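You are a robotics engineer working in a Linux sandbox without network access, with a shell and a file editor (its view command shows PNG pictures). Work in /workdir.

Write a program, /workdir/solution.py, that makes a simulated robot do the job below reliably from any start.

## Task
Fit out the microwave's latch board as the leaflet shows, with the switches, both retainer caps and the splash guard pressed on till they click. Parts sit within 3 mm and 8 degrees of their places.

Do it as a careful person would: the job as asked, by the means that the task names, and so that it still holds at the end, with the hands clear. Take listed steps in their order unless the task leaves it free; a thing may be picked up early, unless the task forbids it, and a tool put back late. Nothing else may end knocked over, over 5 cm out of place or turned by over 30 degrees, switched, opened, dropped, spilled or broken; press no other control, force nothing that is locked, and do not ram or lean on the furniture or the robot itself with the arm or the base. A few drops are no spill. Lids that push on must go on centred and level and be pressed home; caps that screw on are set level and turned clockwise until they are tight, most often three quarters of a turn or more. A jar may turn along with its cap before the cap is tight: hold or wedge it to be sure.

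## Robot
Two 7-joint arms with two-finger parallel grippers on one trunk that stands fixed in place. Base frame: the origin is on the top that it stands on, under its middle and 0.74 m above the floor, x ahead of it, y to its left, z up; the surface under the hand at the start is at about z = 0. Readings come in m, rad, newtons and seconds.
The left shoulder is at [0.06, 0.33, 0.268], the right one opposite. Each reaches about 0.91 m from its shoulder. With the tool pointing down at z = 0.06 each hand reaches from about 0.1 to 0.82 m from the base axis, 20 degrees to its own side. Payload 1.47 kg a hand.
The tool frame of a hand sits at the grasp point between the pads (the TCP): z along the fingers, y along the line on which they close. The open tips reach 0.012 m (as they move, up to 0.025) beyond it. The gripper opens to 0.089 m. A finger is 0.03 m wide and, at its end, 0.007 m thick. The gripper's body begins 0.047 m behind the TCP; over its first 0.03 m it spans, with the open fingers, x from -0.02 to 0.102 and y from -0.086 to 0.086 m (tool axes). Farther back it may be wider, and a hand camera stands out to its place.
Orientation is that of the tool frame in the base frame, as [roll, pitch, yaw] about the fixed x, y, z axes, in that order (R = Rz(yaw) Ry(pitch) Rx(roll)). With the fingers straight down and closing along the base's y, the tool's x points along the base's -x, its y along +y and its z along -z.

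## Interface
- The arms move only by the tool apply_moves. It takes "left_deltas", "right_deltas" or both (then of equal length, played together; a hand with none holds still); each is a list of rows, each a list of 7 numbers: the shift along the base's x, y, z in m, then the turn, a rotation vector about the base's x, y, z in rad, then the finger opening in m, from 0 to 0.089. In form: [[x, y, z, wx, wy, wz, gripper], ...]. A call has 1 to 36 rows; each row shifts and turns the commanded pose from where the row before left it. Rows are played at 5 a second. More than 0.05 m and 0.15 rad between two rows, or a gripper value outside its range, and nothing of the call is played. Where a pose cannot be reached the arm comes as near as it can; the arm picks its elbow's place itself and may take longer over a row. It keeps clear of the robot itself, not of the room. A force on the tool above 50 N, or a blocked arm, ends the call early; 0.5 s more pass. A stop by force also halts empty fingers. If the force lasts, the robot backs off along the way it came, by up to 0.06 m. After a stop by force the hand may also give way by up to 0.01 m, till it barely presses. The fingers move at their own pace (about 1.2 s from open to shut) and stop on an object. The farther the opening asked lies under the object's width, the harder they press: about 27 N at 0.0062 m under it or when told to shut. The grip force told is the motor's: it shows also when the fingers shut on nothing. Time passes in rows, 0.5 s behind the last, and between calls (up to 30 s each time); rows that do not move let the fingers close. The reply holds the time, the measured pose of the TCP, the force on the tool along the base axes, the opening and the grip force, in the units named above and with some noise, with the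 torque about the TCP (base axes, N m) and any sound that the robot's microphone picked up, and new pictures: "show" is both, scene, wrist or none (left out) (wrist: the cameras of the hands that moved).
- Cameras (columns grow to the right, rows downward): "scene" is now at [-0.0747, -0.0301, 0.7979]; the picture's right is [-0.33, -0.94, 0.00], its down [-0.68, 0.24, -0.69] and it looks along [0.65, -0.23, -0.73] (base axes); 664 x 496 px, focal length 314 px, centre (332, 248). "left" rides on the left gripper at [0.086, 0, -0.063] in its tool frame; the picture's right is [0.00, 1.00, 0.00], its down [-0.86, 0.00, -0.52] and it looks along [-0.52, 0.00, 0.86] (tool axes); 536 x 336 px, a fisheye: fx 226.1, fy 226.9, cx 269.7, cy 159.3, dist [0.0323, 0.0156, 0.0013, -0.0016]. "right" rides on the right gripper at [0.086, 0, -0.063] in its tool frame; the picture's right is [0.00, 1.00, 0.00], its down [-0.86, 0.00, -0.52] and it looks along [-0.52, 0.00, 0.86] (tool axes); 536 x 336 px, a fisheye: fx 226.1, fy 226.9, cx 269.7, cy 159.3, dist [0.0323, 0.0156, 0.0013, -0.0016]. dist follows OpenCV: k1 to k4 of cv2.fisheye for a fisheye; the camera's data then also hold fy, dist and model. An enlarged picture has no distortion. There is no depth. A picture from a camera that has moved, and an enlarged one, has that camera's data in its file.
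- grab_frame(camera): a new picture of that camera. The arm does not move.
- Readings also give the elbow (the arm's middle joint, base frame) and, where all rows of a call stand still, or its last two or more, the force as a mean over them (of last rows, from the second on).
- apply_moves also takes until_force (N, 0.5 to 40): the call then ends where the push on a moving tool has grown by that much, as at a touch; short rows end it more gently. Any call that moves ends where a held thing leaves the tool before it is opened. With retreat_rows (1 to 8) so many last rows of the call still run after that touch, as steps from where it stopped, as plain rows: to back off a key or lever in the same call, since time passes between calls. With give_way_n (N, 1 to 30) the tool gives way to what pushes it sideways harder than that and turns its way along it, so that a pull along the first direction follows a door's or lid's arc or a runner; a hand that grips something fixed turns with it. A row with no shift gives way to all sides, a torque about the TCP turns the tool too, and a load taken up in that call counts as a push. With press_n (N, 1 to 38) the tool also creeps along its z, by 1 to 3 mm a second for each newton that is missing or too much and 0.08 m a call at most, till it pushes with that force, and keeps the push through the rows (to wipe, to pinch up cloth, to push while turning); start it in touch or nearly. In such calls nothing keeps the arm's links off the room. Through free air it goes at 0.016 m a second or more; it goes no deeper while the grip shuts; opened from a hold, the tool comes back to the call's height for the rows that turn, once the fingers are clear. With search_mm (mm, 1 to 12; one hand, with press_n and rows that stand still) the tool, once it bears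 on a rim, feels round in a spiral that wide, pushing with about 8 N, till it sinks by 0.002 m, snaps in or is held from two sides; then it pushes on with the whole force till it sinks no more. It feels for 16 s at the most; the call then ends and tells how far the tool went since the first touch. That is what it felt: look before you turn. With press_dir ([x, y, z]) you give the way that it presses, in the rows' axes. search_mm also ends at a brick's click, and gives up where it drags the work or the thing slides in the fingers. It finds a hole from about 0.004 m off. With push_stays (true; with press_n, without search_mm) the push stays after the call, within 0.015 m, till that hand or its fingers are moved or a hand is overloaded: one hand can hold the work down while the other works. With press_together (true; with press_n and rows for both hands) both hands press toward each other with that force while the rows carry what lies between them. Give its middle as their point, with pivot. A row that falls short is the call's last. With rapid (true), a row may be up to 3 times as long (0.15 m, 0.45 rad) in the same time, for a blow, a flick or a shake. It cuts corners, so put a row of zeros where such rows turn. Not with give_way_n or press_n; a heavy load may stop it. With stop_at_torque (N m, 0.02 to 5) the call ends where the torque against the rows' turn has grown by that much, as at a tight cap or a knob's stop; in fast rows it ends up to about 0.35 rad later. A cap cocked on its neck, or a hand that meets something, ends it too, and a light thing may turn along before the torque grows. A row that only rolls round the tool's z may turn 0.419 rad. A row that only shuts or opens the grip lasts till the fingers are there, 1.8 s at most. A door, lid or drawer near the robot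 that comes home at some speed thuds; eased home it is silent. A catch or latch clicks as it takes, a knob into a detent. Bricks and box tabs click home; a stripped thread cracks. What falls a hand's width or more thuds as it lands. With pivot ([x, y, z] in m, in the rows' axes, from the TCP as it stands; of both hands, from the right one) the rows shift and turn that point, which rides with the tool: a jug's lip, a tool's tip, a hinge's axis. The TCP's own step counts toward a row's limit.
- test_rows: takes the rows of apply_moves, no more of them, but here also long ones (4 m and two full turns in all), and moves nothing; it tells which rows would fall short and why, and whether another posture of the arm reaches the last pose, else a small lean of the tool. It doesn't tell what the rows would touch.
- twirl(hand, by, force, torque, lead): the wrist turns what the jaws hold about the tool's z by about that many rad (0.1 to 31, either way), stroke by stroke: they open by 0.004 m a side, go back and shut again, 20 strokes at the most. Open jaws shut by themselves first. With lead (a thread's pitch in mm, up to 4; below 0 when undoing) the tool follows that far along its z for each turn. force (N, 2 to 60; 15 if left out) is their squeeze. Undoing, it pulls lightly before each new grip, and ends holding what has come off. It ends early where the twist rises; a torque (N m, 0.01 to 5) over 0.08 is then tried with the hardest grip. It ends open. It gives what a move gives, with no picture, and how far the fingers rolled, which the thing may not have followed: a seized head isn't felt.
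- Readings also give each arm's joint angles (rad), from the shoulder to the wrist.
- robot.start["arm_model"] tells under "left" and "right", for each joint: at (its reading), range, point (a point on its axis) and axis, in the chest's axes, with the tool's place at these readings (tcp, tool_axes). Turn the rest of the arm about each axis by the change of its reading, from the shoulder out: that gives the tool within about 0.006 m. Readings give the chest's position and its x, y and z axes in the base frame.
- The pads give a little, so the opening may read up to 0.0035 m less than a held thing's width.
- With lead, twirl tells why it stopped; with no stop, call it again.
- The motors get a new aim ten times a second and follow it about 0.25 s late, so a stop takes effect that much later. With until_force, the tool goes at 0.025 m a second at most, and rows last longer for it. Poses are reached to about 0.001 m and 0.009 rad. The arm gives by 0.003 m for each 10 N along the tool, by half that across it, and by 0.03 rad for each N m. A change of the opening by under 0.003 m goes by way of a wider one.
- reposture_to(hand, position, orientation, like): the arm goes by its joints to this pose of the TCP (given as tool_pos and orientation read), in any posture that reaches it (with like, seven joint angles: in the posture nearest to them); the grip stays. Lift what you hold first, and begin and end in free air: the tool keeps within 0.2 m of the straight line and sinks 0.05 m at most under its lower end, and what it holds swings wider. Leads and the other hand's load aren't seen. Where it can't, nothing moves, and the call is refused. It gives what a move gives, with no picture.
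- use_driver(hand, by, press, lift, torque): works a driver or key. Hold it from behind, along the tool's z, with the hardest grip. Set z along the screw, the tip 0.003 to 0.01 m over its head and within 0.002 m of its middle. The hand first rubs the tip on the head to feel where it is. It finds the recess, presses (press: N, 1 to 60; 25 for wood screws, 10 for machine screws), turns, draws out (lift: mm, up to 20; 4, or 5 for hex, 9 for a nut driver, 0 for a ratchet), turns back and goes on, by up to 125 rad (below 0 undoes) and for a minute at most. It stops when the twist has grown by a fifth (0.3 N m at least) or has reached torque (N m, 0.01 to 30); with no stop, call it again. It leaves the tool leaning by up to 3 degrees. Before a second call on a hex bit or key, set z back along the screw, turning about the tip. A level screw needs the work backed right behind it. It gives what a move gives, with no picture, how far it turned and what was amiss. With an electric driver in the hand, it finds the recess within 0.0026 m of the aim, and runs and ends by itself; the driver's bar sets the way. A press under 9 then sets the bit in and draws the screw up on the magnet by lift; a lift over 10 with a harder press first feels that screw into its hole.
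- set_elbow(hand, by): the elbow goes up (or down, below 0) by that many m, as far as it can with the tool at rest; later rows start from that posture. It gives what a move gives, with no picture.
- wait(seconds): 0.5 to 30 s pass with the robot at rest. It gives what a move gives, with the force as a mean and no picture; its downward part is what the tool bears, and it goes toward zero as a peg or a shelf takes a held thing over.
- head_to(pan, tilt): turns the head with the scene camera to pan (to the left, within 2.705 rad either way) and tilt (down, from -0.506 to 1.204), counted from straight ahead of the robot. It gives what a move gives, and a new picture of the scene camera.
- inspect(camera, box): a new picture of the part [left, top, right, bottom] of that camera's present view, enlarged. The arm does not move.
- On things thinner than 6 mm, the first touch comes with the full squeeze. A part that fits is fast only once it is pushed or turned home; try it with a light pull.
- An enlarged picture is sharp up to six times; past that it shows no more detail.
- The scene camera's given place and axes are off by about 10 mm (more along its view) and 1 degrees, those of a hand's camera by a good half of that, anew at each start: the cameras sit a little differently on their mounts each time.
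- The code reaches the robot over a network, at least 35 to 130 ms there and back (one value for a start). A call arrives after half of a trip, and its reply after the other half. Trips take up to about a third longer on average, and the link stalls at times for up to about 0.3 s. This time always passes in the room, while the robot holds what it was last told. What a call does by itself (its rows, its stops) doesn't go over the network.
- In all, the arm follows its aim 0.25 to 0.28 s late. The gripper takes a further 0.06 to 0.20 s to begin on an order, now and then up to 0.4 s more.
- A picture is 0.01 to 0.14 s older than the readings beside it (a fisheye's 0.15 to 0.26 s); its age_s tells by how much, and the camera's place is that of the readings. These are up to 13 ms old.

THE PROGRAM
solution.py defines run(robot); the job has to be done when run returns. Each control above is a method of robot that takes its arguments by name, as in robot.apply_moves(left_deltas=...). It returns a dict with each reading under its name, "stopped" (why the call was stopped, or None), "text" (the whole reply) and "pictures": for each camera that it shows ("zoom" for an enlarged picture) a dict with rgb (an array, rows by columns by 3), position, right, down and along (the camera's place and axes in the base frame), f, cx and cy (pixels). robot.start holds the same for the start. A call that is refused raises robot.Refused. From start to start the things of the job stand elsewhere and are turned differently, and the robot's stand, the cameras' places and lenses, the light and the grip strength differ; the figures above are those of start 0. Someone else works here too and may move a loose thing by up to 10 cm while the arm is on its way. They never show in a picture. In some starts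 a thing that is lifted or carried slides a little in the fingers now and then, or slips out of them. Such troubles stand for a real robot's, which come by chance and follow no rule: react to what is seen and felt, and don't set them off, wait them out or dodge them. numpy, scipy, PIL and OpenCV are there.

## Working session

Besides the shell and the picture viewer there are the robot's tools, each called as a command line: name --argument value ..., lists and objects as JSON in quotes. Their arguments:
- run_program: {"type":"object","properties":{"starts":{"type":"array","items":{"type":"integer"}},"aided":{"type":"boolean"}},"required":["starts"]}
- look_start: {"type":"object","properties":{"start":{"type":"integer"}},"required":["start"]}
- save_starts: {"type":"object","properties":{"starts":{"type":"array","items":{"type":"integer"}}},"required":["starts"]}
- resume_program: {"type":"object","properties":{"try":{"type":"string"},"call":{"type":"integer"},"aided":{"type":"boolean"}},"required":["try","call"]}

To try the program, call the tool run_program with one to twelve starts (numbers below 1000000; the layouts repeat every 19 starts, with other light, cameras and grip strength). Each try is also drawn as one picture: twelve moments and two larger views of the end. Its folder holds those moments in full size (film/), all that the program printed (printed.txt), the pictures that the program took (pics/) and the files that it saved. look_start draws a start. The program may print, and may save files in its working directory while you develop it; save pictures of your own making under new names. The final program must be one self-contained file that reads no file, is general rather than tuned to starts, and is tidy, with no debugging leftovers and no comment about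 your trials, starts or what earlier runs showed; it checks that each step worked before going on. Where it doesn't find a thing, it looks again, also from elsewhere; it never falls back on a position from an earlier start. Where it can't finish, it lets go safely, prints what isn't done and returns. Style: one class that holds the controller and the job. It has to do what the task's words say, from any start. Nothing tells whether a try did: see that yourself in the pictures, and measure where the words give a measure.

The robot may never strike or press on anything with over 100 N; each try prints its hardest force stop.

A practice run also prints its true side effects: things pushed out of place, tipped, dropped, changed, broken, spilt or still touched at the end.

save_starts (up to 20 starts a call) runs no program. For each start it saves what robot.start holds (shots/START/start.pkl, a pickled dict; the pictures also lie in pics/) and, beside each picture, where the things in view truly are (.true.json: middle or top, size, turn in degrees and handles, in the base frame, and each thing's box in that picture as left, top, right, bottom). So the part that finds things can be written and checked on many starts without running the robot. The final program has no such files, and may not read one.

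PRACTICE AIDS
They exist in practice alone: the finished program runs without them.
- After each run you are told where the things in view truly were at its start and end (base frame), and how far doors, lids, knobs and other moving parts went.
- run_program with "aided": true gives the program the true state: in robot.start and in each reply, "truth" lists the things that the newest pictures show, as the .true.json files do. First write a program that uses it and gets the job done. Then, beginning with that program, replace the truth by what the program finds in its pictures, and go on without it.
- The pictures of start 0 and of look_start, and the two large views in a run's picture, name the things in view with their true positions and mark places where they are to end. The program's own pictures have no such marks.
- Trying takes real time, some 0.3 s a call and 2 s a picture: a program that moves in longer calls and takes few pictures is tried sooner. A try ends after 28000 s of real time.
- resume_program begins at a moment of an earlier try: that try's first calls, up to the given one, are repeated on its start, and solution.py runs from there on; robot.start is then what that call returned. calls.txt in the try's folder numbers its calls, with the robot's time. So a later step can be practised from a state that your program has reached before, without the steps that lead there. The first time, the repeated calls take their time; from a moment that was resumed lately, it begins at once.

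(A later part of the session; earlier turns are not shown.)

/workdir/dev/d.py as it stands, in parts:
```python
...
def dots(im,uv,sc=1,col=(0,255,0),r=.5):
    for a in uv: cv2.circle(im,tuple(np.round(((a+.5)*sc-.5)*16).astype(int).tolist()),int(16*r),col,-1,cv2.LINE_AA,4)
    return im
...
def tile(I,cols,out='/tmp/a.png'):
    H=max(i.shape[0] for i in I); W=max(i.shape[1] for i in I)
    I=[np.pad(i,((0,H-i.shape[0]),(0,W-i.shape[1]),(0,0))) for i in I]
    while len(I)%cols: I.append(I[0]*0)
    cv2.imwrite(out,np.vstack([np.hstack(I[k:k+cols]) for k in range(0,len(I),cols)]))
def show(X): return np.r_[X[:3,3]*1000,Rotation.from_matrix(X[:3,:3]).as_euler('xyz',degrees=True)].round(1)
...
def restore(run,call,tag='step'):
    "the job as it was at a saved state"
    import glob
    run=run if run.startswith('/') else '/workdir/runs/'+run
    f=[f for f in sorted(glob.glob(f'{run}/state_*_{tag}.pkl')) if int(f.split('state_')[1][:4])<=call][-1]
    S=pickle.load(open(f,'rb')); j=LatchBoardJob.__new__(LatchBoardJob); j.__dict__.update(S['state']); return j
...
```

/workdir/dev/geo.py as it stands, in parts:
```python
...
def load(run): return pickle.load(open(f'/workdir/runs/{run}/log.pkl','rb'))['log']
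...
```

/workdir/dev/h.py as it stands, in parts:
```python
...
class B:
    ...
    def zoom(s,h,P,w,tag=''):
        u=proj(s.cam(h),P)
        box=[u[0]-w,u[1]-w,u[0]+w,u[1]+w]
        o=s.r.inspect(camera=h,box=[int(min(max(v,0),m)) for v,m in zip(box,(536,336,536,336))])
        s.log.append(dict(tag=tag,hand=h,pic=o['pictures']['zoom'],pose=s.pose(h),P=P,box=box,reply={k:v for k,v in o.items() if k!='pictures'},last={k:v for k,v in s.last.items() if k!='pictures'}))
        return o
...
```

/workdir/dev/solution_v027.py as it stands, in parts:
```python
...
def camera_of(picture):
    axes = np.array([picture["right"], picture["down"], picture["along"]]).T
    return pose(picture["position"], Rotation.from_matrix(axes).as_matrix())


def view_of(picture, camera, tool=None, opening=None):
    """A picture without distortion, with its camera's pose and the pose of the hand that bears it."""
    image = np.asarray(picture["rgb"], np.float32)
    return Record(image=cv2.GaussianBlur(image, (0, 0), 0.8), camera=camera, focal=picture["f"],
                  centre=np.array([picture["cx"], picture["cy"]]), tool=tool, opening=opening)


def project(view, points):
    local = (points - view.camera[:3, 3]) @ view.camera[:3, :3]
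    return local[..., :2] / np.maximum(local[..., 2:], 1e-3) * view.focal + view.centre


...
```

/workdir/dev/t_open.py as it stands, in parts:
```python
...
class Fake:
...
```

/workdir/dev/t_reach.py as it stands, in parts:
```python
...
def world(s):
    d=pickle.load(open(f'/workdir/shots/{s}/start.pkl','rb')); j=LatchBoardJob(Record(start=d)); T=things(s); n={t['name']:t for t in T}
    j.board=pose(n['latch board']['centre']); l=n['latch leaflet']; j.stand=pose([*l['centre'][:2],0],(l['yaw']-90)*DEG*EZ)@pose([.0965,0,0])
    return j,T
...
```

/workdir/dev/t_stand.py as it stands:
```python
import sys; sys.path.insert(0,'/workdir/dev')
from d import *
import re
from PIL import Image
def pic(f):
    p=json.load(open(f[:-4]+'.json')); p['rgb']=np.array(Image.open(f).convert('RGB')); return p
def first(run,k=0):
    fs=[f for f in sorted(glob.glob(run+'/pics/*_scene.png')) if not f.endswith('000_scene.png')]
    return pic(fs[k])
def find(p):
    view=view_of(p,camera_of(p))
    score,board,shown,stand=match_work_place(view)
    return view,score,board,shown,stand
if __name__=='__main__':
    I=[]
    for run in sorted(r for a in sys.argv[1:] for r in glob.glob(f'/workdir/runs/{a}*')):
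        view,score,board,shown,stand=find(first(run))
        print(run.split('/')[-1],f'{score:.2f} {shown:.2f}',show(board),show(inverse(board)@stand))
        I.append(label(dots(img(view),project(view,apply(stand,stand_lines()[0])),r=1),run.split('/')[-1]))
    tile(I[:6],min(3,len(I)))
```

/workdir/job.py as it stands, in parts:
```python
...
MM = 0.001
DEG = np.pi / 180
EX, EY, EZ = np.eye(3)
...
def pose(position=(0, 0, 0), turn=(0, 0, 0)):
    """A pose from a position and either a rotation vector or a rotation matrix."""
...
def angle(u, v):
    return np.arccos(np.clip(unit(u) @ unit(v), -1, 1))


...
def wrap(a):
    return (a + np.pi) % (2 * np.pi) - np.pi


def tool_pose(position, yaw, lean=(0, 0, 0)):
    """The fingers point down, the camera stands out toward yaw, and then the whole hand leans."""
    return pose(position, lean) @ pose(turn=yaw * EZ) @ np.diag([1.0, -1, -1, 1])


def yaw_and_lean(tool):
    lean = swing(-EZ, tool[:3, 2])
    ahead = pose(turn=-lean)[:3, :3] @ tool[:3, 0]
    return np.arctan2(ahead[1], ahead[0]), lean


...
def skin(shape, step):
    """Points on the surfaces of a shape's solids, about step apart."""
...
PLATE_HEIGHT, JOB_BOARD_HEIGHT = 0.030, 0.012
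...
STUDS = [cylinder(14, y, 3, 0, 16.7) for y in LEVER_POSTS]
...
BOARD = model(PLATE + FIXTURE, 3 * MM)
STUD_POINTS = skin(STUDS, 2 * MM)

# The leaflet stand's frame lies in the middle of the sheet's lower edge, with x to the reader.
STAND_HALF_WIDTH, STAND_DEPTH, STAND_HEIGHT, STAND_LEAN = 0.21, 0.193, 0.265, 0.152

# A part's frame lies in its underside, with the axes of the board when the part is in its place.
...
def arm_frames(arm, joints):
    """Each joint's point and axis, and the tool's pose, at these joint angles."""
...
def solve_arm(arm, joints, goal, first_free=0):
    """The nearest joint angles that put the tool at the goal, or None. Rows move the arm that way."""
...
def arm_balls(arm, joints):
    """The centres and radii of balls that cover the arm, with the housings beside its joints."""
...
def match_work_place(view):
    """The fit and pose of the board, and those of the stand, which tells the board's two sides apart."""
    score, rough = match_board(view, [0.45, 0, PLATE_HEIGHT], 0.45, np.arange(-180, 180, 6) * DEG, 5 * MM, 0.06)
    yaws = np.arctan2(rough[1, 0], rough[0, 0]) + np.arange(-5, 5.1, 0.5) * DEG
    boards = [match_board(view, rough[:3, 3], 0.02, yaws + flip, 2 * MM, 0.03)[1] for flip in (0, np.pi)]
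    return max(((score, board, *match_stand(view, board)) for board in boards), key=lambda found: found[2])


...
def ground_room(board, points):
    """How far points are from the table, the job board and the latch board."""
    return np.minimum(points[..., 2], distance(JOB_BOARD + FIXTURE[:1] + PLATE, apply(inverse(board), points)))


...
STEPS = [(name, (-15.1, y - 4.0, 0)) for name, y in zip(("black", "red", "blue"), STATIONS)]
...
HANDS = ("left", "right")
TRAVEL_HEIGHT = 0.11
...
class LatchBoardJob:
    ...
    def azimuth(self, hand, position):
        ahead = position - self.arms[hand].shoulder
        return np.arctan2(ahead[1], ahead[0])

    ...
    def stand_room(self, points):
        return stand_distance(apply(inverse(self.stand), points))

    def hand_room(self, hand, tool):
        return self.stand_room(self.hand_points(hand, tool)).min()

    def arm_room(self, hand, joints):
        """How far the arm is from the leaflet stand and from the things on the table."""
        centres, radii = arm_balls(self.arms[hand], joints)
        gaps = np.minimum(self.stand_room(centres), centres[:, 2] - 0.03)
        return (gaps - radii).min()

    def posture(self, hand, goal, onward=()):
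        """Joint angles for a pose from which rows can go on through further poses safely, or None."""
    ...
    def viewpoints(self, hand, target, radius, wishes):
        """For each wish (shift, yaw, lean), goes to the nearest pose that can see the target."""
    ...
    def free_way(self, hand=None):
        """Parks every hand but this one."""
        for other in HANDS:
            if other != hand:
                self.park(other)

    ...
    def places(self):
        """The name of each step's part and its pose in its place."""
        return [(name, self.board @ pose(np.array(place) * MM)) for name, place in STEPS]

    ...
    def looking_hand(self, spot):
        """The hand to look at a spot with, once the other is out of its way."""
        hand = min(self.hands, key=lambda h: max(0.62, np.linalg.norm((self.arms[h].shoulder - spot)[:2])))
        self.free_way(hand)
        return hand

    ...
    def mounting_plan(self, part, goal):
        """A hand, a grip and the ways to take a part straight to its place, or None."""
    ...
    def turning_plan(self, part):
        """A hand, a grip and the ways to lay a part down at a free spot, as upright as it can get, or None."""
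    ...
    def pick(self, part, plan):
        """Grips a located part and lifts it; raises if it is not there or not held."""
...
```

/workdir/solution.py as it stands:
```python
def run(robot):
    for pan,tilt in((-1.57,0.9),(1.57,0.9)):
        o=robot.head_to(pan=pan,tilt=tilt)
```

run_program --starts '[11,4]'

```text
start 11: the program ran to its end; ended at 5 s after 2 calls; force stops 0; side effects: none; picture: runs/030_start11/film.png
truly, at the start (base frame, m): yellow switch lever middle [0.607, -0.234, 0.005], turned -68.0 degrees; green switch lever middle [0.501, -0.075, 0.017], turned -65.0 degrees; black door switch middle [0.465, -0.483, 0.017], turned 176.0 degrees; red door switch middle [0.538, -0.402, 0.017], turned -152.0 degrees; blue door switch middle [0.374, -0.068, 0.017], turned -108.0 degrees; black retainer cap middle [0.486, 0.012, 0.006], turned -118.0 degrees; black retainer cap middle [0.315, -0.069, 0.006], turned 139.0 degrees; splash guard middle [0.515, -0.26, 0.026], turned 90.0 degrees; latch leaflet middle [0.22, -0.361, 0.133], turned 89.0 degrees; latch board middle [0.402, -0.26, 0.03], turned 90.0 degrees; latch job board middle [0.45, -0.26, 0.006], turned 90.0 degrees
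truly, at the end (base frame, m): yellow switch lever middle [0.607, -0.234, 0.005], turned -68.0 degrees; green switch lever middle [0.501, -0.075, 0.017], turned -65.0 degrees; black door switch middle [0.465, -0.483, 0.017], turned 176.0 degrees; red door switch middle [0.538, -0.402, 0.017], turned -152.0 degrees; blue door switch middle [0.374, -0.068, 0.017], turned -108.0 degrees; black retainer cap middle [0.486, 0.012, 0.006], turned -118.0 degrees; black retainer cap middle [0.315, -0.069, 0.006], turned 139.0 degrees; splash guard middle [0.515, -0.26, 0.026], turned 90.0 degrees; latch leaflet middle [0.22, -0.361, 0.133], turned 89.0 degrees; latch board middle [0.402, -0.26, 0.03], turned 90.0 degrees; latch job board middle [0.45, -0.26, 0.006], turned 90.0 degrees

start 4: the program ran to its end; ended at 6 s after 2 calls; force stops 0; side effects: none; picture: runs/030_start4/film.png
truly, at the start (base frame, m): yellow switch lever middle [0.33, -0.028, 0.017], turned 90.0 degrees; green switch lever middle [0.515, 0.418, 0.005], turned -147.0 degrees; black door switch middle [0.408, -0.015, 0.017], turned 34.0 degrees; red door switch middle [0.557, 0.247, 0.005], turned -64.0 degrees; blue door switch middle [0.28, 0.44, 0.005], turned -137.0 degrees; black retainer cap middle [0.247, 0.291, 0.006], turned 75.0 degrees; black retainer cap middle [0.551, 0.047, 0.006], turned -124.0 degrees; splash guard middle [0.465, 0.14, 0.026], turned 90.0 degrees; latch board middle [0.352, 0.14, 0.03], turned 90.0 degrees; latch job board middle [0.4, 0.14, 0.006], turned 90.0 degrees; latch leaflet middle [0.159, 0.02, 0.133], turned 90.0 degrees
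truly, at the end (base frame, m): yellow switch lever middle [0.33, -0.028, 0.017], turned 90.0 degrees; green switch lever middle [0.515, 0.418, 0.005], turned -147.0 degrees; black door switch middle [0.408, -0.015, 0.017], turned 34.0 degrees; red door switch middle [0.557, 0.247, 0.005], turned -64.0 degrees; blue door switch middle [0.28, 0.44, 0.005], turned -137.0 degrees; black retainer cap middle [0.247, 0.291, 0.006], turned 75.0 degrees; black retainer cap middle [0.551, 0.047, 0.006], turned -124.0 degrees; splash guard middle [0.465, 0.14, 0.026], turned 90.0 degrees; latch board middle [0.352, 0.14, 0.03], turned 90.0 degrees; latch job board middle [0.4, 0.14, 0.006], turned 90.0 degrees; latch leaflet middle [0.159, 0.02, 0.133], turned 90.0 degrees
```

```bash
cd /workdir && cp dev/solution_v027.py solution.py && cat > dev/t_wall.py <<'E'
from d import *
I=[]
for r in('030_start11','030_start4'):
    for f in sorted(glob.glob(f'/workdir/runs/{r}/pics/*scene.png'))[-2:]:
        c=json.load(open(f[:-4]+'.json')); c['rgb']=cv2.imread(f)[...,::-1]
        v=view_of(c,camera_of(c)); im=cv2.imread(f)
        s=np.sign(c['along'][1])
        for x,col in((-0.10,(0,255,0)),(-0.15,(0,255,255)),(-0.2,(0,0,255)),(-0.25,(255,0,0))):
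            P=np.array([[x,s*y,0] for y in np.arange(0.05,1.2,0.04)]); dots(im,project(v,P),1,col,1.2)
        I.append(im)
tile(I,2)
E
cd dev && python t_wall.py
```

```text
(no output)
```

View /tmp/a.png

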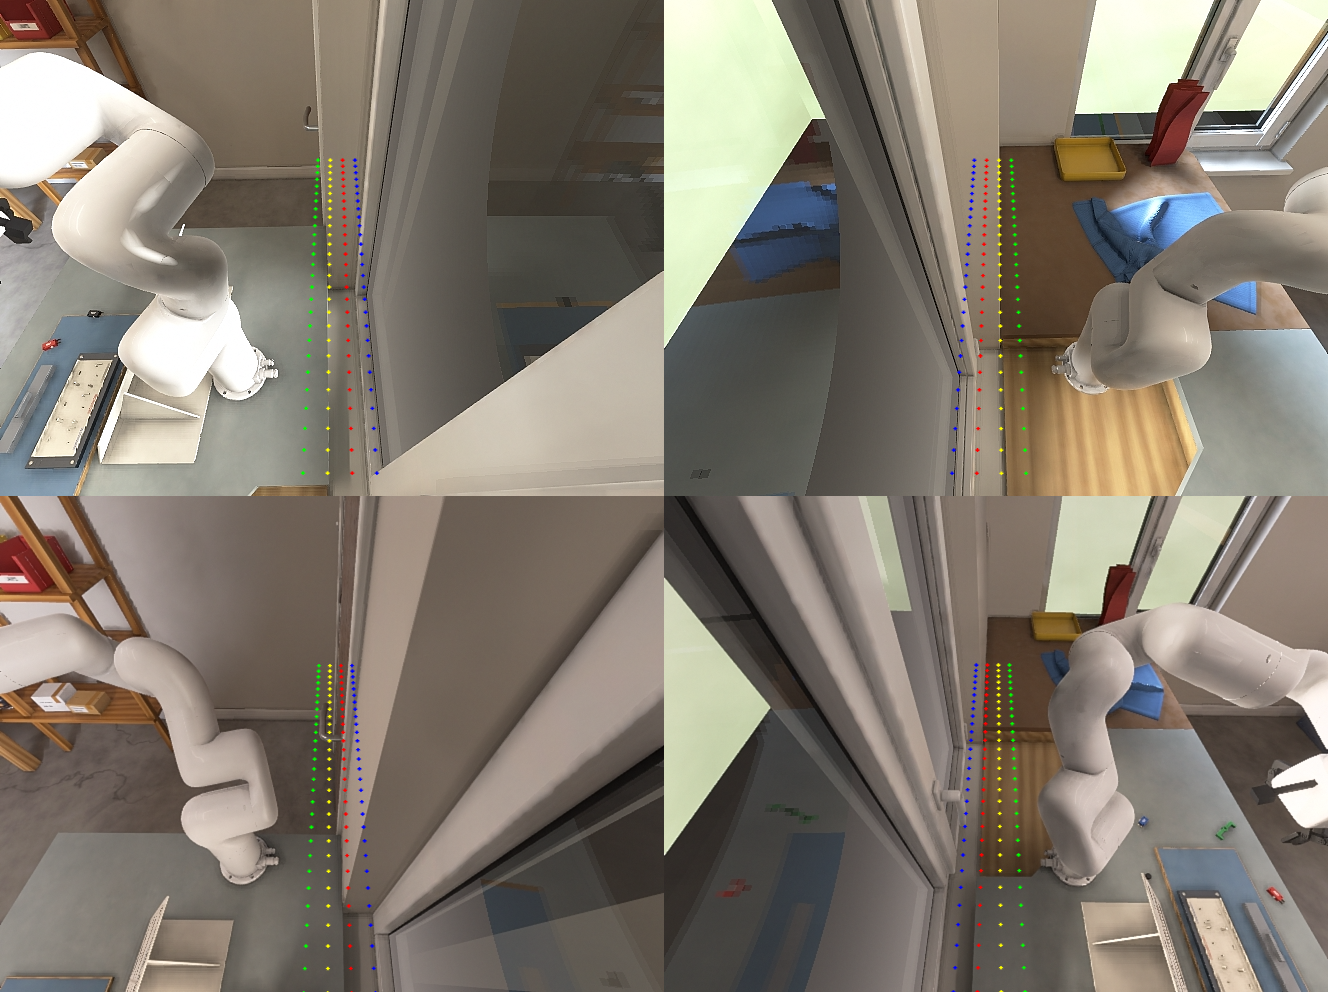

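```bash
cd /workdir && for r in 019_start17 026_start137 026_start204 026_start205; do grep -A4 "left the tool" runs/$r/trace.txt | grep -v Trouble | cut -c1-200 | head -4; echo; done
python - <<'E'
import glob,json,cv2,numpy as np
F=sorted(glob.glob('/workdir/runs/027_start311/pics/*zoom.json'),key=lambda f:int(f.split('/')[-1].split('_')[0]))
S=[f for f in F if json.load(open(f))['position'][2]>0.6]
print([f.split('/')[-1][:4] for f in S])
E
```

```text
      #49 repos r n=1 d=[0. 0. 0.] g=0.0  -> p=[ 426.7 -389.7  159.2] F=[ 0.3 -0.2 -0.1] w=10.0/0.1  the held thing left the tool; the commanded pose is now th
[ 54  183s] survey grey[206,156]/5763 green[107,-4]/1128 red[106,89]/684 yellow[181,-210]/575 blue[-90,257]/412 black[-36,-172]/561 black[150,63]/249 black[222,-19]/232
[ 64  213s]   search black 3 [ -34.5 -170.4  -18.     0.    -0.  -125.5] merit 0.84 lead 0.07
[ 64  217s]   search cap 3 [ -39.8 -162.5  -13.5  -37.     0.   172.9] merit 0.38 lead 0.00

      #183 repos l n=1 d=[0. 0. 0.] g=0.0  -> p=[317.  364.8 129. ] F=[0.1 0.  0.4] w=9.2/0.0  he held thing left the tool; the commanded pose is now the
[188  498s] survey grey[113,3]/5257 green[167,281]/956 blue[-29,281]/460 yellow[-21,-168]/438 black?[115,1]/460 black?[104,-69]/269 black[201,-93]/160 black?[104,-38]/147 black[-102,152]/95 black?[-42
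[198  522s]   search blue 3 [ -28.7  280.4  -19.9 -180.     0.   -48.8] merit 0.87 lead 0.08
[198  522s] mplan blue NONE 0.0s

      #49 repos l n=1 d=[0. 0. 0.] g=0.0  -> p=[373.1 -70.8  96.1] F=[-1.   0.6 -0.1] w=10.2/0.1  he held thing left the tool; the commanded pose is now the
[ 54  159s] survey grey[161,136]/6724 green[103,313]/1148 red[113,-113]/665 blue[208,147]/573 yellow[186,-7]/441 black[53,-147]/524 black[-44,238]/229 black[216,-76]/193 black?[167,150]/185 black?[194
[ 64  189s]   search black 3 [  52.  -145.1  -18.    -0.    -0.  -137.6] merit 0.79 lead 0.07
[ 64  193s]   search cap 3 [  57.9 -148.5  -12.4 -104.7   -0.   155.7] merit 0.28 lead 0.00

      #333 repos l n=1 d=[0. 0. 0.] g=0.0  -> p=[368.6  79.5 103.5] F=[-0.5 -0.6 -0.2] w=6.2/0.0  he held thing left the tool; the commanded pose is now the
      #336 repos l n=1 d=[0. 0. 0.] g=0.0  -> p=[379.7 500.3 300.3] F=[-0.6  0.4 -0.1] w=14.4/0.0 thud 
[338  896s] survey grey[191,187]/5082 black?[155,243]/352 black[193,94]/234
[348  919s]   search cap 3 [190.6  93.3 -30.    0.   -0.   18.3] merit 0.83 lead 0.08

['036_', '037_', '038_', '039_', '070_', '071_', '102_', '103_', '142_', '143_', '167_', '168_', '195_', '196_', '233_', '234_', '269_', '270_', '306_', '307_', '343_', '344_', '366_', '367_', '405_', '406_', '441_', '442_', '477_', '478_', '503_', '504_', '539_', '540_', '671_', '672_', '838_', '839_', '1006', '1007', '1162', '1163', '1347', '1348', '1503', '1504']
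```

```bash
cd /workdir/dev && cat > t_refind.py <<'E'
from d import *
F=sorted(glob.glob('/workdir/runs/027_start311/pics/*scene.json'),key=lambda f:int(f.split('/')[-1].split('_')[0]))
for f in F[:6]:
    c=json.load(open(f)); c['rgb']=cv2.imread(f[:-5]+'.png')[...,::-1]
    v=view_of(c,camera_of(c)); s,b,sh,st=match_work_place(v); print(f[-15:],round(s,2),show(b),round(sh,2),show(st))
E
python t_refind.py; sed -n 1,60p t_open.py; ls
```

```text
/000_scene.json 0.77 [356.   34.9  30.    0.    0.    1. ] 0.89 [271.6  -1.2   0.    0.    0.    1.2]
/001_scene.json 0.78 [356.  33.  30.   0.   0.   0.] 0.88 [271.   -1.7   0.    0.    0.    1.2]
1735_scene.json 0.59 [356.  33.  30.   0.   0.   0.] 0.86 [271.   -1.7   0.    0.    0.    1.2]
1736_scene.json 0.6 [358.   35.   30.    0.    0.    0.5] 0.85 [271.3  -0.4   0.    0.    0.    1.2]
1737_scene.json 0.58 [353.   33.   30.    0.    0.    0.5] 0.87 [266.3   0.2   0.    0.    0.    1.2]
1738_scene.json 0.59 [360.   35.   30.    0.    0.    0.5] 0.84 [273.3  -0.4   0.    0.    0.    0.7]
"opening moves on saved starts with a kinematic stand-in robot"
import os; os.environ['OMP_NUM_THREADS']=os.environ['OPENBLAS_NUM_THREADS']='1'
from t_reach import *
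from d import show
from t_stand import find
class Fake:
    class Refused(Exception): pass
    def __init__(s,j): s.j=j; s.n=0; s.low=1
    def reposture_to(s,hand,position,orientation,like):
        r=dict(s.j.readings); a=np.array(r[hand+'_joint angles'])
        s.low=min(s.low,min(s.j.arm_room(hand,q) for q in np.linspace(a,like,25)))
        r[hand+'_tool_pos']=position; r[hand+'_orientation']=orientation; r[hand+'_joint angles']=like; r['stopped']=None; s.n+=1; return r
def one(s):
    W,_=world(s%19); d=pickle.load(open(f'/workdir/shots/{s}/start.pkl','rb')); j=LatchBoardJob(Record(start=d)); j.robot=Fake(j)
    rng=np.random.default_rng(s+SEED); j.board=W.board; j.stand=W.stand@pose([*rng.normal(0,.003,2),0],rng.normal(0,.01)*EZ)
    q0={h:j.joints(h) for h in HANDS}; room0=[round(j.arm_room(h,j.joints(h))*1000) for h in HANDS]
    j.hands=sorted(HANDS,key=lambda h:np.linalg.norm(j.arms[h].shoulder-j.board[:3,3])); out=''; t=time.time()
    n=[0]; R=j.reach
    def reach(*a):
        o=R(*a); n[0]+=not o
        if time.time()-t>25: raise RuntimeError('slow')
        return o
    j.reach=reach; j.look=lambda *a:1
    try:
        for hand in j.hands:
            j.free_way(hand)
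            ahead=heading(j.azimuth(hand,j.board[:3,3])); left=np.cross(EZ,ahead)
            wishes=[(0.12*EZ+0.03*left,-2.0,0*EZ),(0.13*EZ+0.03*ahead,0.0,0*EZ),(0.12*EZ-0.03*left,2.0,0*EZ)]
            out+=f'{hand[0]}{len(list(j.viewpoints(hand,j.board[:3,3],.14,wishes)))} '
        j.free_way()
    except RuntimeError as e: out+='FAIL '+str(e)
    return s,out,n[0],j.robot.n,round(j.robot.low*1000),room0,[q0[h][:3] for h in HANDS],[round(j.joints(h)[0],1) for h in HANDS],round(time.time()-t)
SEED=int(os.environ.get('SEED',0))
if __name__=='__main__':
    from multiprocessing import Pool
    S=[s for s in range(*map(int,sys.argv[1].split(':'))) if os.path.exists(f'/workdir/shots/{s}')] if ':' in sys.argv[1] else list(map(int,sys.argv[1:])); bad=0
    with Pool(2) as P:
        for r in P.imap(one,S):
            odd=r[1].count('3')<2 or r[2] or r[4]<5 or min(q[0] for q in r[6])<-.7 or len(S)<20; bad+='FAIL' in r[1]
            if odd: print(r[0],r[0]%19,*r[1:],flush=True)
    print(len(S),'starts, failed',bad)
__pycache__
collect.py
d.py
exp.py
fit_board.py
fit_board2.py
fit_guard.py
fit_parts.py
fit_pins.py
geo.py
h.py
logged.py
show.py
sift_ba.py
solution_v027.py
sum.py
t_arm.py
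t_board.py
t_cal.py
t_cal2.py
t_col.py
t_col2.py
t_cov.py
t_cover.py
t_drift.py
t_env.py
t_first.py
t_g1.py
t_hand.py
t_jump.py
t_lay.py
t_leaf.py
t_m.py
t_mask.py
t_open.py
t_ortho.py
t_ov.py
t_overlay.py
t_plan.py
t_plan2.py
t_pose.py
t_reach.py
t_refind.py
t_rep.py
t_scale.py
t_stand.py
t_still.py
t_sup.py
t_surv.py
t_turn.py
t_view.py
t_view2.py
t_wall.py
t_why.py
trace.py
tracer.py
unused.py
v_load.py
vis.py
```

```bash
cd /workdir/dev && cat t_reach.py t_plan2.py t_view2.py | cut -c1-260
```

```text
import sys; sys.path.insert(0,'/workdir')
from job import *
import pickle,json,glob,time
np.set_printoptions(precision=2,suppress=True,linewidth=200)
def things(s):
    T=[]
    for f in sorted(glob.glob(f'/workdir/shots/{s}/pics/*.true.json')):
        for t in json.load(open(f))['things']:
            if not any(t['name']==u['name'] and t['centre']==u['centre'] for u in T): T.append(t)
    return T
def world(s):
    d=pickle.load(open(f'/workdir/shots/{s}/start.pkl','rb')); j=LatchBoardJob(Record(start=d)); T=things(s); n={t['name']:t for t in T}
    j.board=pose(n['latch board']['centre']); l=n['latch leaflet']; j.stand=pose([*l['centre'][:2],0],(l['yaw']-90)*DEG*EZ)@pose([.0965,0,0])
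    return j,T
if __name__=='__main__':
  for s in range(19):
    j,T=world(s); out=[]; t0=time.time()
    for t in T:
        if t['name'] in('latch leaflet','latch job board') or 'shirt' in t['name']: continue
        c=np.array(t['centre']); r=''
        for h in HANDS:
            n=sum(j.posture(h,tool_pose([c[0],c[1],.11],y),[tool_pose([c[0],c[1],z],y) for z in(.07,c[2]+.02)]) is not None for y in np.arange(6)*60*DEG)
            r+=f'{h[0]}{n}'
        out.append(t['name'][:5]+':'+r)
    print(s,j.board[:2,3],' '.join(out),round(time.time()-t0,1),[round(j.arm_room(h,j.joints(h))*1000) for h in HANDS])
from d import *
j=restore('018_start3',97); d=kept('018_start3',110); part=d['part']; j.parts=[part]
print('stand',show(j.stand),'board',show(j.board),'edge',show(j.table_edge))
for h in HANDS: print(h,j.arms[h].limits.T)
obs=j.obstacles(part.spot,part)
for t in turning_plans('blue',part.where)[:80]:
    way=j.way_to_grip(part,t.grip,obs)
    if not way: continue
    print('grip',show(way.at),'hover z',way.hover[2,3])
    for hand in HANDS:
        arm=j.arms[hand]; goal=way.hover; ahead=j.azimuth(hand,goal[:3,3]); spin=wrap(yaw_and_lean(goal)[0]-ahead)
        q=solve_arm(arm,[-arm.side*ahead,.1,0,2.2,0,.85,arm.side*spin],goal)
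        print('  ',hand,'hand room',[round(j.hand_room(hand,T)*1000) for T in(way.hover,way.near,way.at)],'spin',round(spin,2),q)
        sw=np.array([1,0,-1,0,0,0,0])
        while q is not None and q[0]<1.8:
            a=solve_arm(arm,q,way.near); b=None if a is None else solve_arm(arm,a,way.at)
            print('      ',q,b,[round(j.arm_room(hand,x)*1000) for x in (q-.25*sw,q,a,b) if x is not None])
            q=solve_arm(arm,q+.3*sw,goal,first_free=1)
    if t.cost>.7: break
from d import *
I=[]
for s in sorted(RUNS):
    d=data(s)
    for p in d['parts']:
        t=p['truth']
        if t['tilt']>4 and 'cap' not in t['name'] or 4<t['tilt']<170:
            V=p['views']; V=V+V[:1]*(3-len(V))
            for v in V: I.append(label(cv2.resize(img(v),(170,170),interpolation=cv2.INTER_AREA),f"{s} {t['name'][:6]} {t['tilt']}"))
print(len(I))
tile(I,9)
```

```bash
cd /workdir && cp -r src /tmp/src_v027 && cp job.py dev/job_v027.py && python - <<'E'
import re
def sub(f,a,b):
    s=open(f).read(); assert s.count(a)==1,(f,a,s.count(a)); open(f,'w').write(s.replace(a,b))
sub('src/b_things.py','''STUD_POINTS = skin(STUDS, 2 * MM)
''','''STUD_POINTS = skin(STUDS, 2 * MM)

# The table stands against a wall, which is behind the robot and this far from the latch board's middle.
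WALL_DISTANCE = 0.547
''')
sub('src/m_motion.py','''        """How far the arm is from the leaflet stand and from the things on the table."""
        centres, radii = arm_balls(self.arms[hand], joints)
        gaps = np.minimum(self.stand_room(centres), centres[:, 2] - 0.03)
        return (gaps - radii).min()
''','''        """How far the arm is from the leaflet stand, the things on the table and the wall."""
        centres, radii = arm_balls(self.arms[hand], joints)
        gaps = [self.stand_room(centres), centres[:, 2] - 0.03, centres[:, 0] - self.board[0, 3] + WALL_DISTANCE]
        return (np.array(gaps) - radii).min()
''')
E
./build.sh && cat > dev/t_map.py <<'E'
import os; os.environ['OMP_NUM_THREADS']=os.environ['OPENBLAS_NUM_THREADS']='1'
from t_reach import *
import job
def one(s):
    j,T=world(s); B=j.board[:3,3]; out=[f'layout {s} board {B[:2]}']
    rows=[]
    for x in np.arange(.2,-.21,-.04):
        line=''
        for wall in(9,.547):
            job.WALL_DISTANCE=wall
            for y in np.arange(.48,-.49,-.04):
                c=B+[x,y,0]; n=0
                for yaw in np.arange(6)*60*DEG:
                    tl=[tool_pose([c[0],c[1],z],yaw) for z in(.095,.045,.027)]
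                    n+=any(j.hand_room(h,tl[2])>.006 and j.posture(h,tl[0],tl[1:]) is not None for h in HANDS)
                line+=str(n) if n else '.'
            line+='   '
        out.append(f'{B[0]+x:.2f} '+line)
    return '\n'.join(out)
if __name__=='__main__':
    from multiprocessing import Pool
    with Pool(2) as P:
        for r in P.imap(one,[0,1,4,11]): print(r)
E
cd dev && time python t_map.py
```

```text
layout 0 board [ 0.4  -0.11]
0.60 5555666666666666555566666   5555666666666666555566666   
0.56 5556666666666666555566666   5556666666666666555566666   
0.52 5556666666666666555566666   5556666666666666555566666   
0.48 5556666666666666555566666   5556666666666666555566666   
0.44 5556666666666666655666666   5556666666666666655666666   
0.40 5556666666666666655666666   5556666666666666655666666   
0.36 5566666664311111111113666   5566666664311111111113666   
0.32 656666665............1366   ..6666665............1366   
0.28 566666662..............56   .66666662..............55   
0.24 .66666651..............45   .66666651...............4   
0.20 .66666651..............35   .66666651................   
layout 1 board [0.35 0.04]
0.55 6665555556666666665555556   6665555556666666665555556   
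0.51 6666555566666666666555566   6666555566666666666555566   
0.47 6666555566666666666555566   6666555566666666666555566   
0.43 6665555666666666666655556   6665555666666666666655556   
0.39 6655556666666666666665555   6655556666666666666665555   
0.35 5555556666666666666665555   5555556666666666666665555   
0.31 5555556631111111111465555   .5..55663111111111146555.   
0.27 55555651...........156555   .....651...........156...   
0.23 65...63..............5...   6....63..............5...   
0.19 5....6...................   5....6...................   
0.15 .........................   .........................   
layout 4 board [0.35 0.14]
0.55 .....65555556666666666555   .....65555556666666666555   
0.51 ...5665555566666666666655   ...5665555566666666666655   
0.47 ..56665555666666666666655   ..56665555666666666666655   
0.43 ..56655556666666666666655   ..56655556666666666666655   
0.39 .566555556666666666666655   .566555556666666666666655   
0.35 5565555566666666666666655   5565555566666666666666655   
0.31 6555555564111111111114655   644....564111111111114655   
0.27 455.555551...........1565   44.....451...........1564   
0.23 44..5..53.............35.   4......53.............35.   
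0.19 5........................   5........................   
0.15 66.......................   66.......................   
layout 11 board [ 0.4  -0.26]
0.60 666666666666555566666....   666666666666555566666....   
0.56 66666666666655556666665..   66666666666655556666665..   
0.52 66666666666665556666665..   66666666666665556666665..   
0.48 66666666666665556666655..   66666666666665556666655..   
0.44 666666666666655566666555.   666666666666655566666555.   
0.40 6666666666666555666665555   6666666666666555666665555   
0.36 6666666643111111111133555   6666666643111111111133555   
0.32 666666651............1555   666666651............1555   
0.28 66666663..............355   66666663..............355   
0.24 66666661...............55   66666661...............55   
0.20 66666652................6   66666652................6   
real	2m22.424s
user	4m36.603s
sys	0m0.297s
```

```bash
cd /workdir/dev && cat > t_sw.py <<'E'
from t_reach import *
j,T=world(4); hand='left'; arm=j.arms[hand]; print(arm.limits.T)
def rooms(q):
    c,R=arm_balls(arm,q); P=arm_frames(arm,q)[0]
    return [int(1000*(g-R).min()) for g in(j.stand_room(c),c[:,2]-.03,c[:,0]-j.board[0,3]+WALL_DISTANCE)],P[3]
sw=np.array([1,0,-1,0,0,0,0])
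for p in([.28,.44,.095],[.28,.44,.027],[.247,.291,.095]):
    goal=tool_pose(p,0.8); ahead=j.azimuth(hand,goal[:3,3]); spin=wrap(yaw_and_lean(goal)[0]-ahead)
    q0=solve_arm(arm,[-arm.side*ahead,.1,0,2.2,0,.85,arm.side*spin],goal); print(p)
    for sg in(-1,1):
        q=q0
        for k in range(9):
            if q is None: break
            print('  ',sg,q,*rooms(q)); q=solve_arm(arm,q+sg*.3*sw,goal,first_free=1)
E
python t_sw.py
```

```text
[[-3.05 -2.02 -3.05 -0.05 -3.05 -1.66 -3.05]
 [ 3.05  2.06  3.05  3.16  3.05  3.11  3.05]]
[0.28, 0.44, 0.095]
   -1 [-0.46 -0.59  0.    2.99  0.    0.75  0.34] [-25, 177, 48] [-0.05  0.28  0.54]
   -1 [-0.76 -0.62  0.37  2.98  0.3   0.77  0.12] [-13, 177, 72] [-0.02  0.23  0.53]
   -1 [-1.06 -0.72  0.72  2.95  0.61  0.87 -0.1 ] [-7, 177, 101] [0.01 0.17 0.51]
   -1 [-1.36 -0.97  1.03  2.92  0.92  1.1  -0.35] [-4, 177, 145] [0.06 0.1  0.45]
   -1 [-1.66 -1.56  1.23  2.86  1.24  1.65 -0.6 ] [-42, 147, 198] [0.14 0.04 0.29]
   1 [-0.46 -0.59  0.    2.99  0.    0.75  0.34] [-25, 177, 48] [-0.05  0.28  0.54]
   1 [-0.16 -0.62 -0.37  2.98 -0.3   0.77  0.55] [-19, 177, 27] [-0.07  0.33  0.53]
   1 [ 0.14 -0.72 -0.72  2.95 -0.61  0.87  0.78] [0, 177, 3] [-0.1   0.39  0.51]
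   1 [ 0.44 -0.97 -1.03  2.92 -0.92  1.1   1.02] [21, 177, -24] [-0.13  0.47  0.45]
   1 [ 0.74 -1.56 -1.23  2.86 -1.24  1.65  1.27] [43, 147, -22] [-0.12  0.56  0.29]
[0.28, 0.44, 0.027]
   -1 [-0.46 -0.27  0.    3.04  0.    0.37  0.34] [-25, 177, 125] [0.04 0.32 0.56]
   -1 [-0.76 -0.28  0.39  3.03  0.29  0.39  0.15] [-13, 177, 136] [0.05 0.29 0.56]
   -1 [-1.06 -0.33  0.78  3.01  0.58  0.43 -0.04] [6, 177, 148] [0.06 0.26 0.56]
   -1 [-1.36 -0.48  1.17  2.97  0.91  0.57 -0.27] [21, 177, 167] [0.08 0.2  0.54]
   1 [-0.46 -0.27  0.    3.04  0.    0.37  0.34] [-25, 177, 125] [0.04 0.32 0.56]
   1 [-0.16 -0.28 -0.39  3.03 -0.29  0.39  0.52] [-19, 177, 114] [0.02 0.34 0.56]
   1 [ 0.14 -0.33 -0.78  3.01 -0.58  0.43  0.72] [0, 177, 100] [0.01 0.37 0.56]
   1 [ 0.44 -0.48 -1.17  2.97 -0.91  0.57  0.95] [21, 177, 71] [-0.03  0.42  0.54]
[0.247, 0.291, 0.095]
```

```bash
cd /workdir/dev && cat > t_replan.py <<'E'
"for every located part of the traced runs: is there still a plan with the wall?"
import os; os.environ['OMP_NUM_THREADS']=os.environ['OPENBLAS_NUM_THREADS']='1'
from d import *
import job
def one(r):
    out=[]; done=set()
    for f in sorted(glob.glob(r+'/views/*_locate.pkl')):
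        n=int(f.split('/')[-1][:4]); d=pickle.load(open(f,'rb')); part=d['part']
        if part.name is None or part.name!=STEPS[d['done']][0]: continue
        if min(np.linalg.norm(part.spot[:2]-[.06,y]) for y in(.33,-.33))>.34: continue
        j=restore(r,n); j.parts=[part]; j.done=d['done']; j.failed_grips=[]; j.blocked=[]; goal=j.places()[j.done][1]; res=[]
        for wall in(9,W):
            job.WALL_DISTANCE=wall; t=time.time()
            p=j.mounting_plan(part,goal); tag='mount'
            if not p: p=j.turning_plan(part); tag='turn'
            res.append(f"{tag} {p.hand} lean {angle(p.pick.at[:3,2],-EZ)/DEG:.0f} weak {p.grip.weakness:.2f} {time.time()-t:.0f}s" if p else 'NONE')
        out.append(f'{r[-12:]} {part.name} {part.spot} tilt {angle(part.where[:3,2],EZ)/DEG:.0f} | '+' | '.join(res))
    return out
W=job.WALL_DISTANCE
if __name__=='__main__':
    from multiprocessing import Pool
    with Pool(2) as P:
        for o in P.imap(one,sorted(sum((glob.glob(f'/workdir/runs/{n}_start*') for n in sys.argv[1:]),[]))):
            for l in o: print(l,flush=True)
E
time python t_replan.py 019 020 026
```

```text
s/019_start1 cap [0.29 0.26 0.02] tilt 0 | mount left lean 0 weak 0.10 0s | mount left lean 0 weak 0.10 0s
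s/019_start1 cap [0.37 0.32 0.01] tilt 0 | mount left lean 0 weak 0.10 0s | mount left lean 0 weak 0.10 0s
/019_start10 blue [0.35 0.23 0.02] tilt 0 | mount left lean 0 weak 0.10 0s | mount left lean 0 weak 0.10 0s
/019_start11 guard [ 0.38 -0.26  0.04] tilt 0 | mount right lean 0 weak 0.07 0s | mount right lean 0 weak 0.07 0s
/019_start12 green [0.34 0.34 0.02] tilt 0 | mount left lean 0 weak 0.11 0s | mount left lean 0 weak 0.11 0s
/019_start14 cap [0.31 0.28 0.01] tilt 0 | turn left lean 0 weak 0.17 2s | turn left lean 0 weak 0.17 0s
/019_start15 cap [0.36 0.29 0.01] tilt 0 | mount left lean 0 weak 0.10 0s | mount left lean 0 weak 0.10 0s
/019_start16 red [ 0.36 -0.4   0.02] tilt 0 | mount right lean 0 weak 0.10 0s | mount right lean 0 weak 0.10 0s
/019_start17 black [ 0.36 -0.44  0.02] tilt 37 | turn right lean 18 weak 0.12 3s | turn right lean 18 weak 0.12 1s
/019_start17 black [ 0.37 -0.38  0.02] tilt 0 | mount right lean 0 weak 0.10 0s | mount right lean 0 weak 0.10 0s
s/019_start3 blue [0.28 0.24 0.01] tilt 90 | turn right lean 10 weak 0.15 2s | turn right lean 10 weak 0.15 1s
s/019_start3 yellow [ 0.31 -0.11  0.02] tilt 0 | mount left lean 0 weak 0.11 0s | mount left lean 0 weak 0.11 0s
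s/019_start3 green [0.3  0.36 0.  ] tilt 0 | mount left lean 0 weak 0.11 0s | turn left lean 0 weak 0.12 1s
s/019_start8 red [ 0.35 -0.29  0.01] tilt 0 | mount left lean 0 weak 0.10 0s | mount left lean 0 weak 0.10 0s
s/019_start8 green [0.3  0.35 0.  ] tilt 0 | mount left lean 0 weak 0.11 0s | turn left lean 0 weak 0.12 2s
/020_start23 blue [0.28 0.44 0.01] tilt 0 | mount left lean 0 weak 0.10 0s | turn left lean 20 weak 0.22 5s
/020_start23 cap [0.25 0.29 0.01] tilt 0 | mount right lean 0 weak 0.10 0s | mount right lean 0 weak 0.10 0s
/020_start24 blue [0.37 0.33 0.01] tilt 0 | mount left lean 0 weak 0.10 0s | mount left lean 0 weak 0.10 0s
/020_start24 cap [0.39 0.29 0.01] tilt 180 | turn left lean 60 weak 0.22 2s | turn left lean 60 weak 0.22 0s
/020_start25 green [0.35 0.19 0.  ] tilt 0 | mount right lean 0 weak 0.11 0s | mount right lean 0 weak 0.11 0s
/020_start26 black [ 0.37 -0.26  0.01] tilt 0 | mount left lean 0 weak 0.10 0s | mount left lean 0 weak 0.10 0s
/020_start26 blue [0.36 0.33 0.01] tilt 0 | mount left lean 0 weak 0.10 0s | mount left lean 0 weak 0.10 0s
/020_start35 red [ 0.36 -0.39  0.02] tilt 0 | mount right lean 0 weak 0.10 0s | mount right lean 0 weak 0.10 0s
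/020_start36 black [ 0.36 -0.44  0.02] tilt 37 | mount right lean 37 weak 0.10 0s | mount right lean 37 weak 0.10 0s
/020_start37 cap [0.28 0.4  0.01] tilt 0 | mount left lean 0 weak 0.10 0s | turn left lean 20 weak 0.22 13s
026_start137 blue [0.28 0.44 0.01] tilt 0 | mount left lean 0 weak 0.10 0s | turn left lean 20 weak 0.22 4s
026_start137 blue [0.32 0.42 0.01] tilt 180 | turn left lean 10 weak 0.17 1s | turn left lean 50 weak 0.22 1s
026_start137 cap [0.25 0.29 0.01] tilt 0 | mount right lean 0 weak 0.10 1s | mount right lean 0 weak 0.10 0s
026_start162 blue [0.35 0.23 0.02] tilt 0 | mount left lean 0 weak 0.10 0s | mount left lean 0 weak 0.10 0s
026_start200 blue [0.35 0.23 0.02] tilt 0 | mount left lean 0 weak 0.10 0s | mount left lean 0 weak 0.10 0s
026_start202 green [0.34 0.34 0.02] tilt 0 | mount left lean 0 weak 0.11 0s | mount left lean 0 weak 0.11 0s
026_start204 cap [0.31 0.28 0.01] tilt 0 | turn left lean 0 weak 0.15 0s | turn left lean 0 weak 0.15 1s
026_start205 cap [0.36 0.29 0.01] tilt 0 | mount left lean 0 weak 0.10 0s | mount left lean 0 weak 0.10 0s
026_start210 cap [0.29 0.26 0.02] tilt 0 | mount left lean 0 weak 0.10 0s | mount left lean 0 weak 0.10 0s
026_start210 cap [0.37 0.32 0.01] tilt 0 | mount left lean 0 weak 0.10 0s | mount left lean 0 weak 0.10 0s
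026_start212 blue [0.28 0.24 0.01] tilt 90 | turn right lean 0 weak 0.15 2s | turn right lean 0 weak 0.15 1s
026_start212 yellow [ 0.31 -0.11  0.02] tilt 0 | mount left lean 0 weak 0.11 0s | mount left lean 0 weak 0.11 0s
026_start212 green [0.3  0.36 0.  ] tilt 0 | mount left lean 0 weak 0.11 0s | turn left lean 0 weak 0.12 0s
026_start217 red [ 0.35 -0.29  0.01] tilt 0 | mount left lean 0 weak 0.10 0s | mount left lean 0 weak 0.10 0s
026_start217 green [0.3  0.35 0.  ] tilt 0 | mount left lean 0 weak 0.11 0s | turn left lean 0 weak 0.12 1s
026_start233 blue [0.37 0.33 0.01] tilt 0 | mount left lean 0 weak 0.10 0s | mount left lean 0 weak 0.10 0s
026_start233 cap [0.39 0.29 0.01] tilt 180 | turn left lean 60 weak 0.22 0s | turn left lean 60 weak 0.22 0s
026_start235 black [ 0.37 -0.26  0.01] tilt 0 | mount left lean 0 weak 0.10 0s | mount left lean 0 weak 0.10 0s
026_start235 blue [0.36 0.33 0.01] tilt 0 | mount left lean 0 weak 0.10 0s | mount left lean 0 weak 0.10 0s
real	0m31.994s
user	0m54.517s
sys	0m2.547s
```

```bash
cd /workdir/dev && cat > t_near.py <<'E'
import os; os.environ['OMP_NUM_THREADS']=os.environ['OPENBLAS_NUM_THREADS']='1'
from t_open import *
import job
W=job.WALL_DISTANCE
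def cell(a):
    s,x,y,wall=a; job.WALL_DISTANCE=wall
    j,_=world(s); j.robot=Fake(j); j.table_edge=j.board@pose([.253,0,-.03]); j.blocked=[]
    j.hands=sorted(HANDS,key=lambda h:np.linalg.norm(j.arms[h].shoulder-j.board[:3,3])); j.look=lambda *a:1
    z=JOB_BOARD_HEIGHT*(ground_room(j.board,np.array([x,y,.011]))<0); spot=np.array([x,y,z+.005]); t=time.time()
    if j.stand_room(spot)<.02: return '  ##  '
    try:
        j.free_way(); hand=j.looking_hand(spot)
        n=len(list(j.viewpoints(hand,spot,.035,[((TRAVEL_HEIGHT-spot[2])*EZ,yaw,0*EZ) for yaw in(-2.1,0,2.1)])))
    except RuntimeError as e: return ' ERR  '
    r=''
    for name in('red','cap'):
        part=Record(name=name,where=pose([x,y,z],(x*37+y*91)*EZ),spot=spot,outline=spot[None],colour=name); j.parts=[part]
        goal=[w for k,w in j.places() if k==name][0]
        r+='M' if j.mounting_plan(part,goal) else 'T' if j.turning_plan(part) else '-'
    return f'{n}{r}{min(time.time()-t,99):02.0f} '
if __name__=='__main__':
    from multiprocessing import Pool
    with Pool(2) as P:
        for s,Y in((4,(.54,.46,.38,.30)),(1,(.42,.34,.26,-.26,-.34,-.42)),(11,(-.05,-.55,-.62)),(0,(.34,.26,-.42,-.5))):
            print('layout',s,'y',Y)
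            for x in(.32,.27,.22,.17):
                print(x,'  |  '.join(''.join(P.map(cell,[(s,x,y,w) for y in Y])) for w in(9,W)),flush=True)
E
time timeout 575 python t_near.py
```

```text
layout 4 y (0.54, 0.46, 0.38, 0.3)
0.32 3MM01 3MM01 3TT04 3MM01   |  3MM02 3TT11 3TT06 3MM01 
0.27 3TT07 3MM01 3MM01 3TM01   |  3TT14 3TT28 3TT16 3TM01 
0.22 3TT10 3TT08 3TT05 3TT03   |  3TT32 3TT22 3TT06 3TT03 
real	9m35.014s
user	0m0.907s
sys	0m0.114s
```

```bash
cd /workdir/dev && pkill -f t_near.py; cat > t_near2.py <<'E'
from t_near import *
import cProfile,pstats,signal
class TO(BaseException): pass
def h(*a): raise TO()
signal.signal(signal.SIGALRM,h); signal.alarm(100)
pr=cProfile.Profile(); pr.enable()
try: print(cell((4,.17,float(sys.argv[1]),W)))
except TO: print('timeout')
pr.disable(); pstats.Stats(pr).sort_stats('cumtime').print_stats(16)
E
(python t_near2.py .46 | cut -c1-150 | grep -v "^$" | head -22) & (python t_near2.py .3 > /tmp/b.txt); wait; cut -c1-150 /tmp/b.txt | grep -v "^$" | head -22
```

```text
timeout
         20703257 function calls (20699712 primitive calls) in 100.000 seconds
   Ordered by: cumulative time
   List reduced from 317 to 16 due to restriction <16>
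   ncalls  tottime  percall  cumtime  percall filename:lineno(function)
        1    0.000    0.000  100.000  100.000 /workdir/dev/t_near.py:5(cell)
        1    0.000    0.000   99.787   99.787 /workdir/job.py:1259(viewpoints)
  1856/83    0.004    0.000   99.787    1.202 {built-in method builtins.any}
       11    0.000    0.000   99.787    9.072 /workdir/job.py:1272(<genexpr>)
       11    0.000    0.000   94.255    8.569 /workdir/job.py:1210(reach)
  1760/14    0.004    0.000   93.762    6.697 {built-in method builtins.next}
       39    0.001    0.000   93.762    2.404 /workdir/job.py:1218(<genexpr>)
       29    0.028    0.001   93.761    3.233 /workdir/job.py:1159(route)
     1775    0.020    0.000   53.594    0.030 /workdir/job.py:1161(clear)
     1775    0.718    0.000   53.574    0.030 /workdir/job.py:1134(sweep_is_clear)
     1406    0.214    0.000   45.253    0.032 /workdir/job.py:1116(posture)
   104642   16.851    0.000   44.496    0.000 /workdir/job.py:330(arm_frames)
    44998    1.083    0.000   44.017    0.001 /workdir/job.py:1110(arm_room)
    44998    3.592    0.000   33.558    0.001 /workdir/job.py:356(arm_balls)
     8393    2.229    0.000   30.265    0.004 /workdir/job.py:341(solve_arm)
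     1746    0.007    0.000   20.730    0.012 /workdir/job.py:1172(<genexpr>)
3TT17 
         4504943 function calls (4504914 primitive calls) in 17.253 seconds
   Ordered by: cumulative time
   List reduced from 356 to 16 due to restriction <16>
   ncalls  tottime  percall  cumtime  percall filename:lineno(function)
        1    0.000    0.000   17.252   17.252 /workdir/dev/t_near.py:5(cell)
        2    0.003    0.002   14.901    7.450 /workdir/job.py:1555(turning_plan)
        2    0.378    0.189    8.245    4.123 /workdir/job.py:987(turning_plans)
        2    0.118    0.059    6.538    3.269 /workdir/job.py:933(all_grips)
    25920    0.708    0.000    6.340    0.000 /workdir/job.py:869(grip_on)
      291    0.015    0.000    5.399    0.019 /workdir/job.py:1116(posture)
      863    0.324    0.000    4.334    0.005 /workdir/job.py:341(solve_arm)
      201    0.002    0.000    4.318    0.021 /workdir/job.py:1481(can_go)
      291    0.025    0.000    2.752    0.009 /workdir/job.py:1466(way_to)
      616    0.003    0.000    2.740    0.004 {built-in method builtins.all}
      284    0.008    0.000    2.600    0.009 /workdir/job.py:1484(way_to_grip)
      923    0.052    0.000    2.498    0.003 /workdir/job.py:1457(is_clear)
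     4621    0.879    0.000    2.308    0.000 /workdir/job.py:330(arm_frames)
    92335    0.668    0.000    2.205    0.000 /workdir/job.py:30(pose)
```

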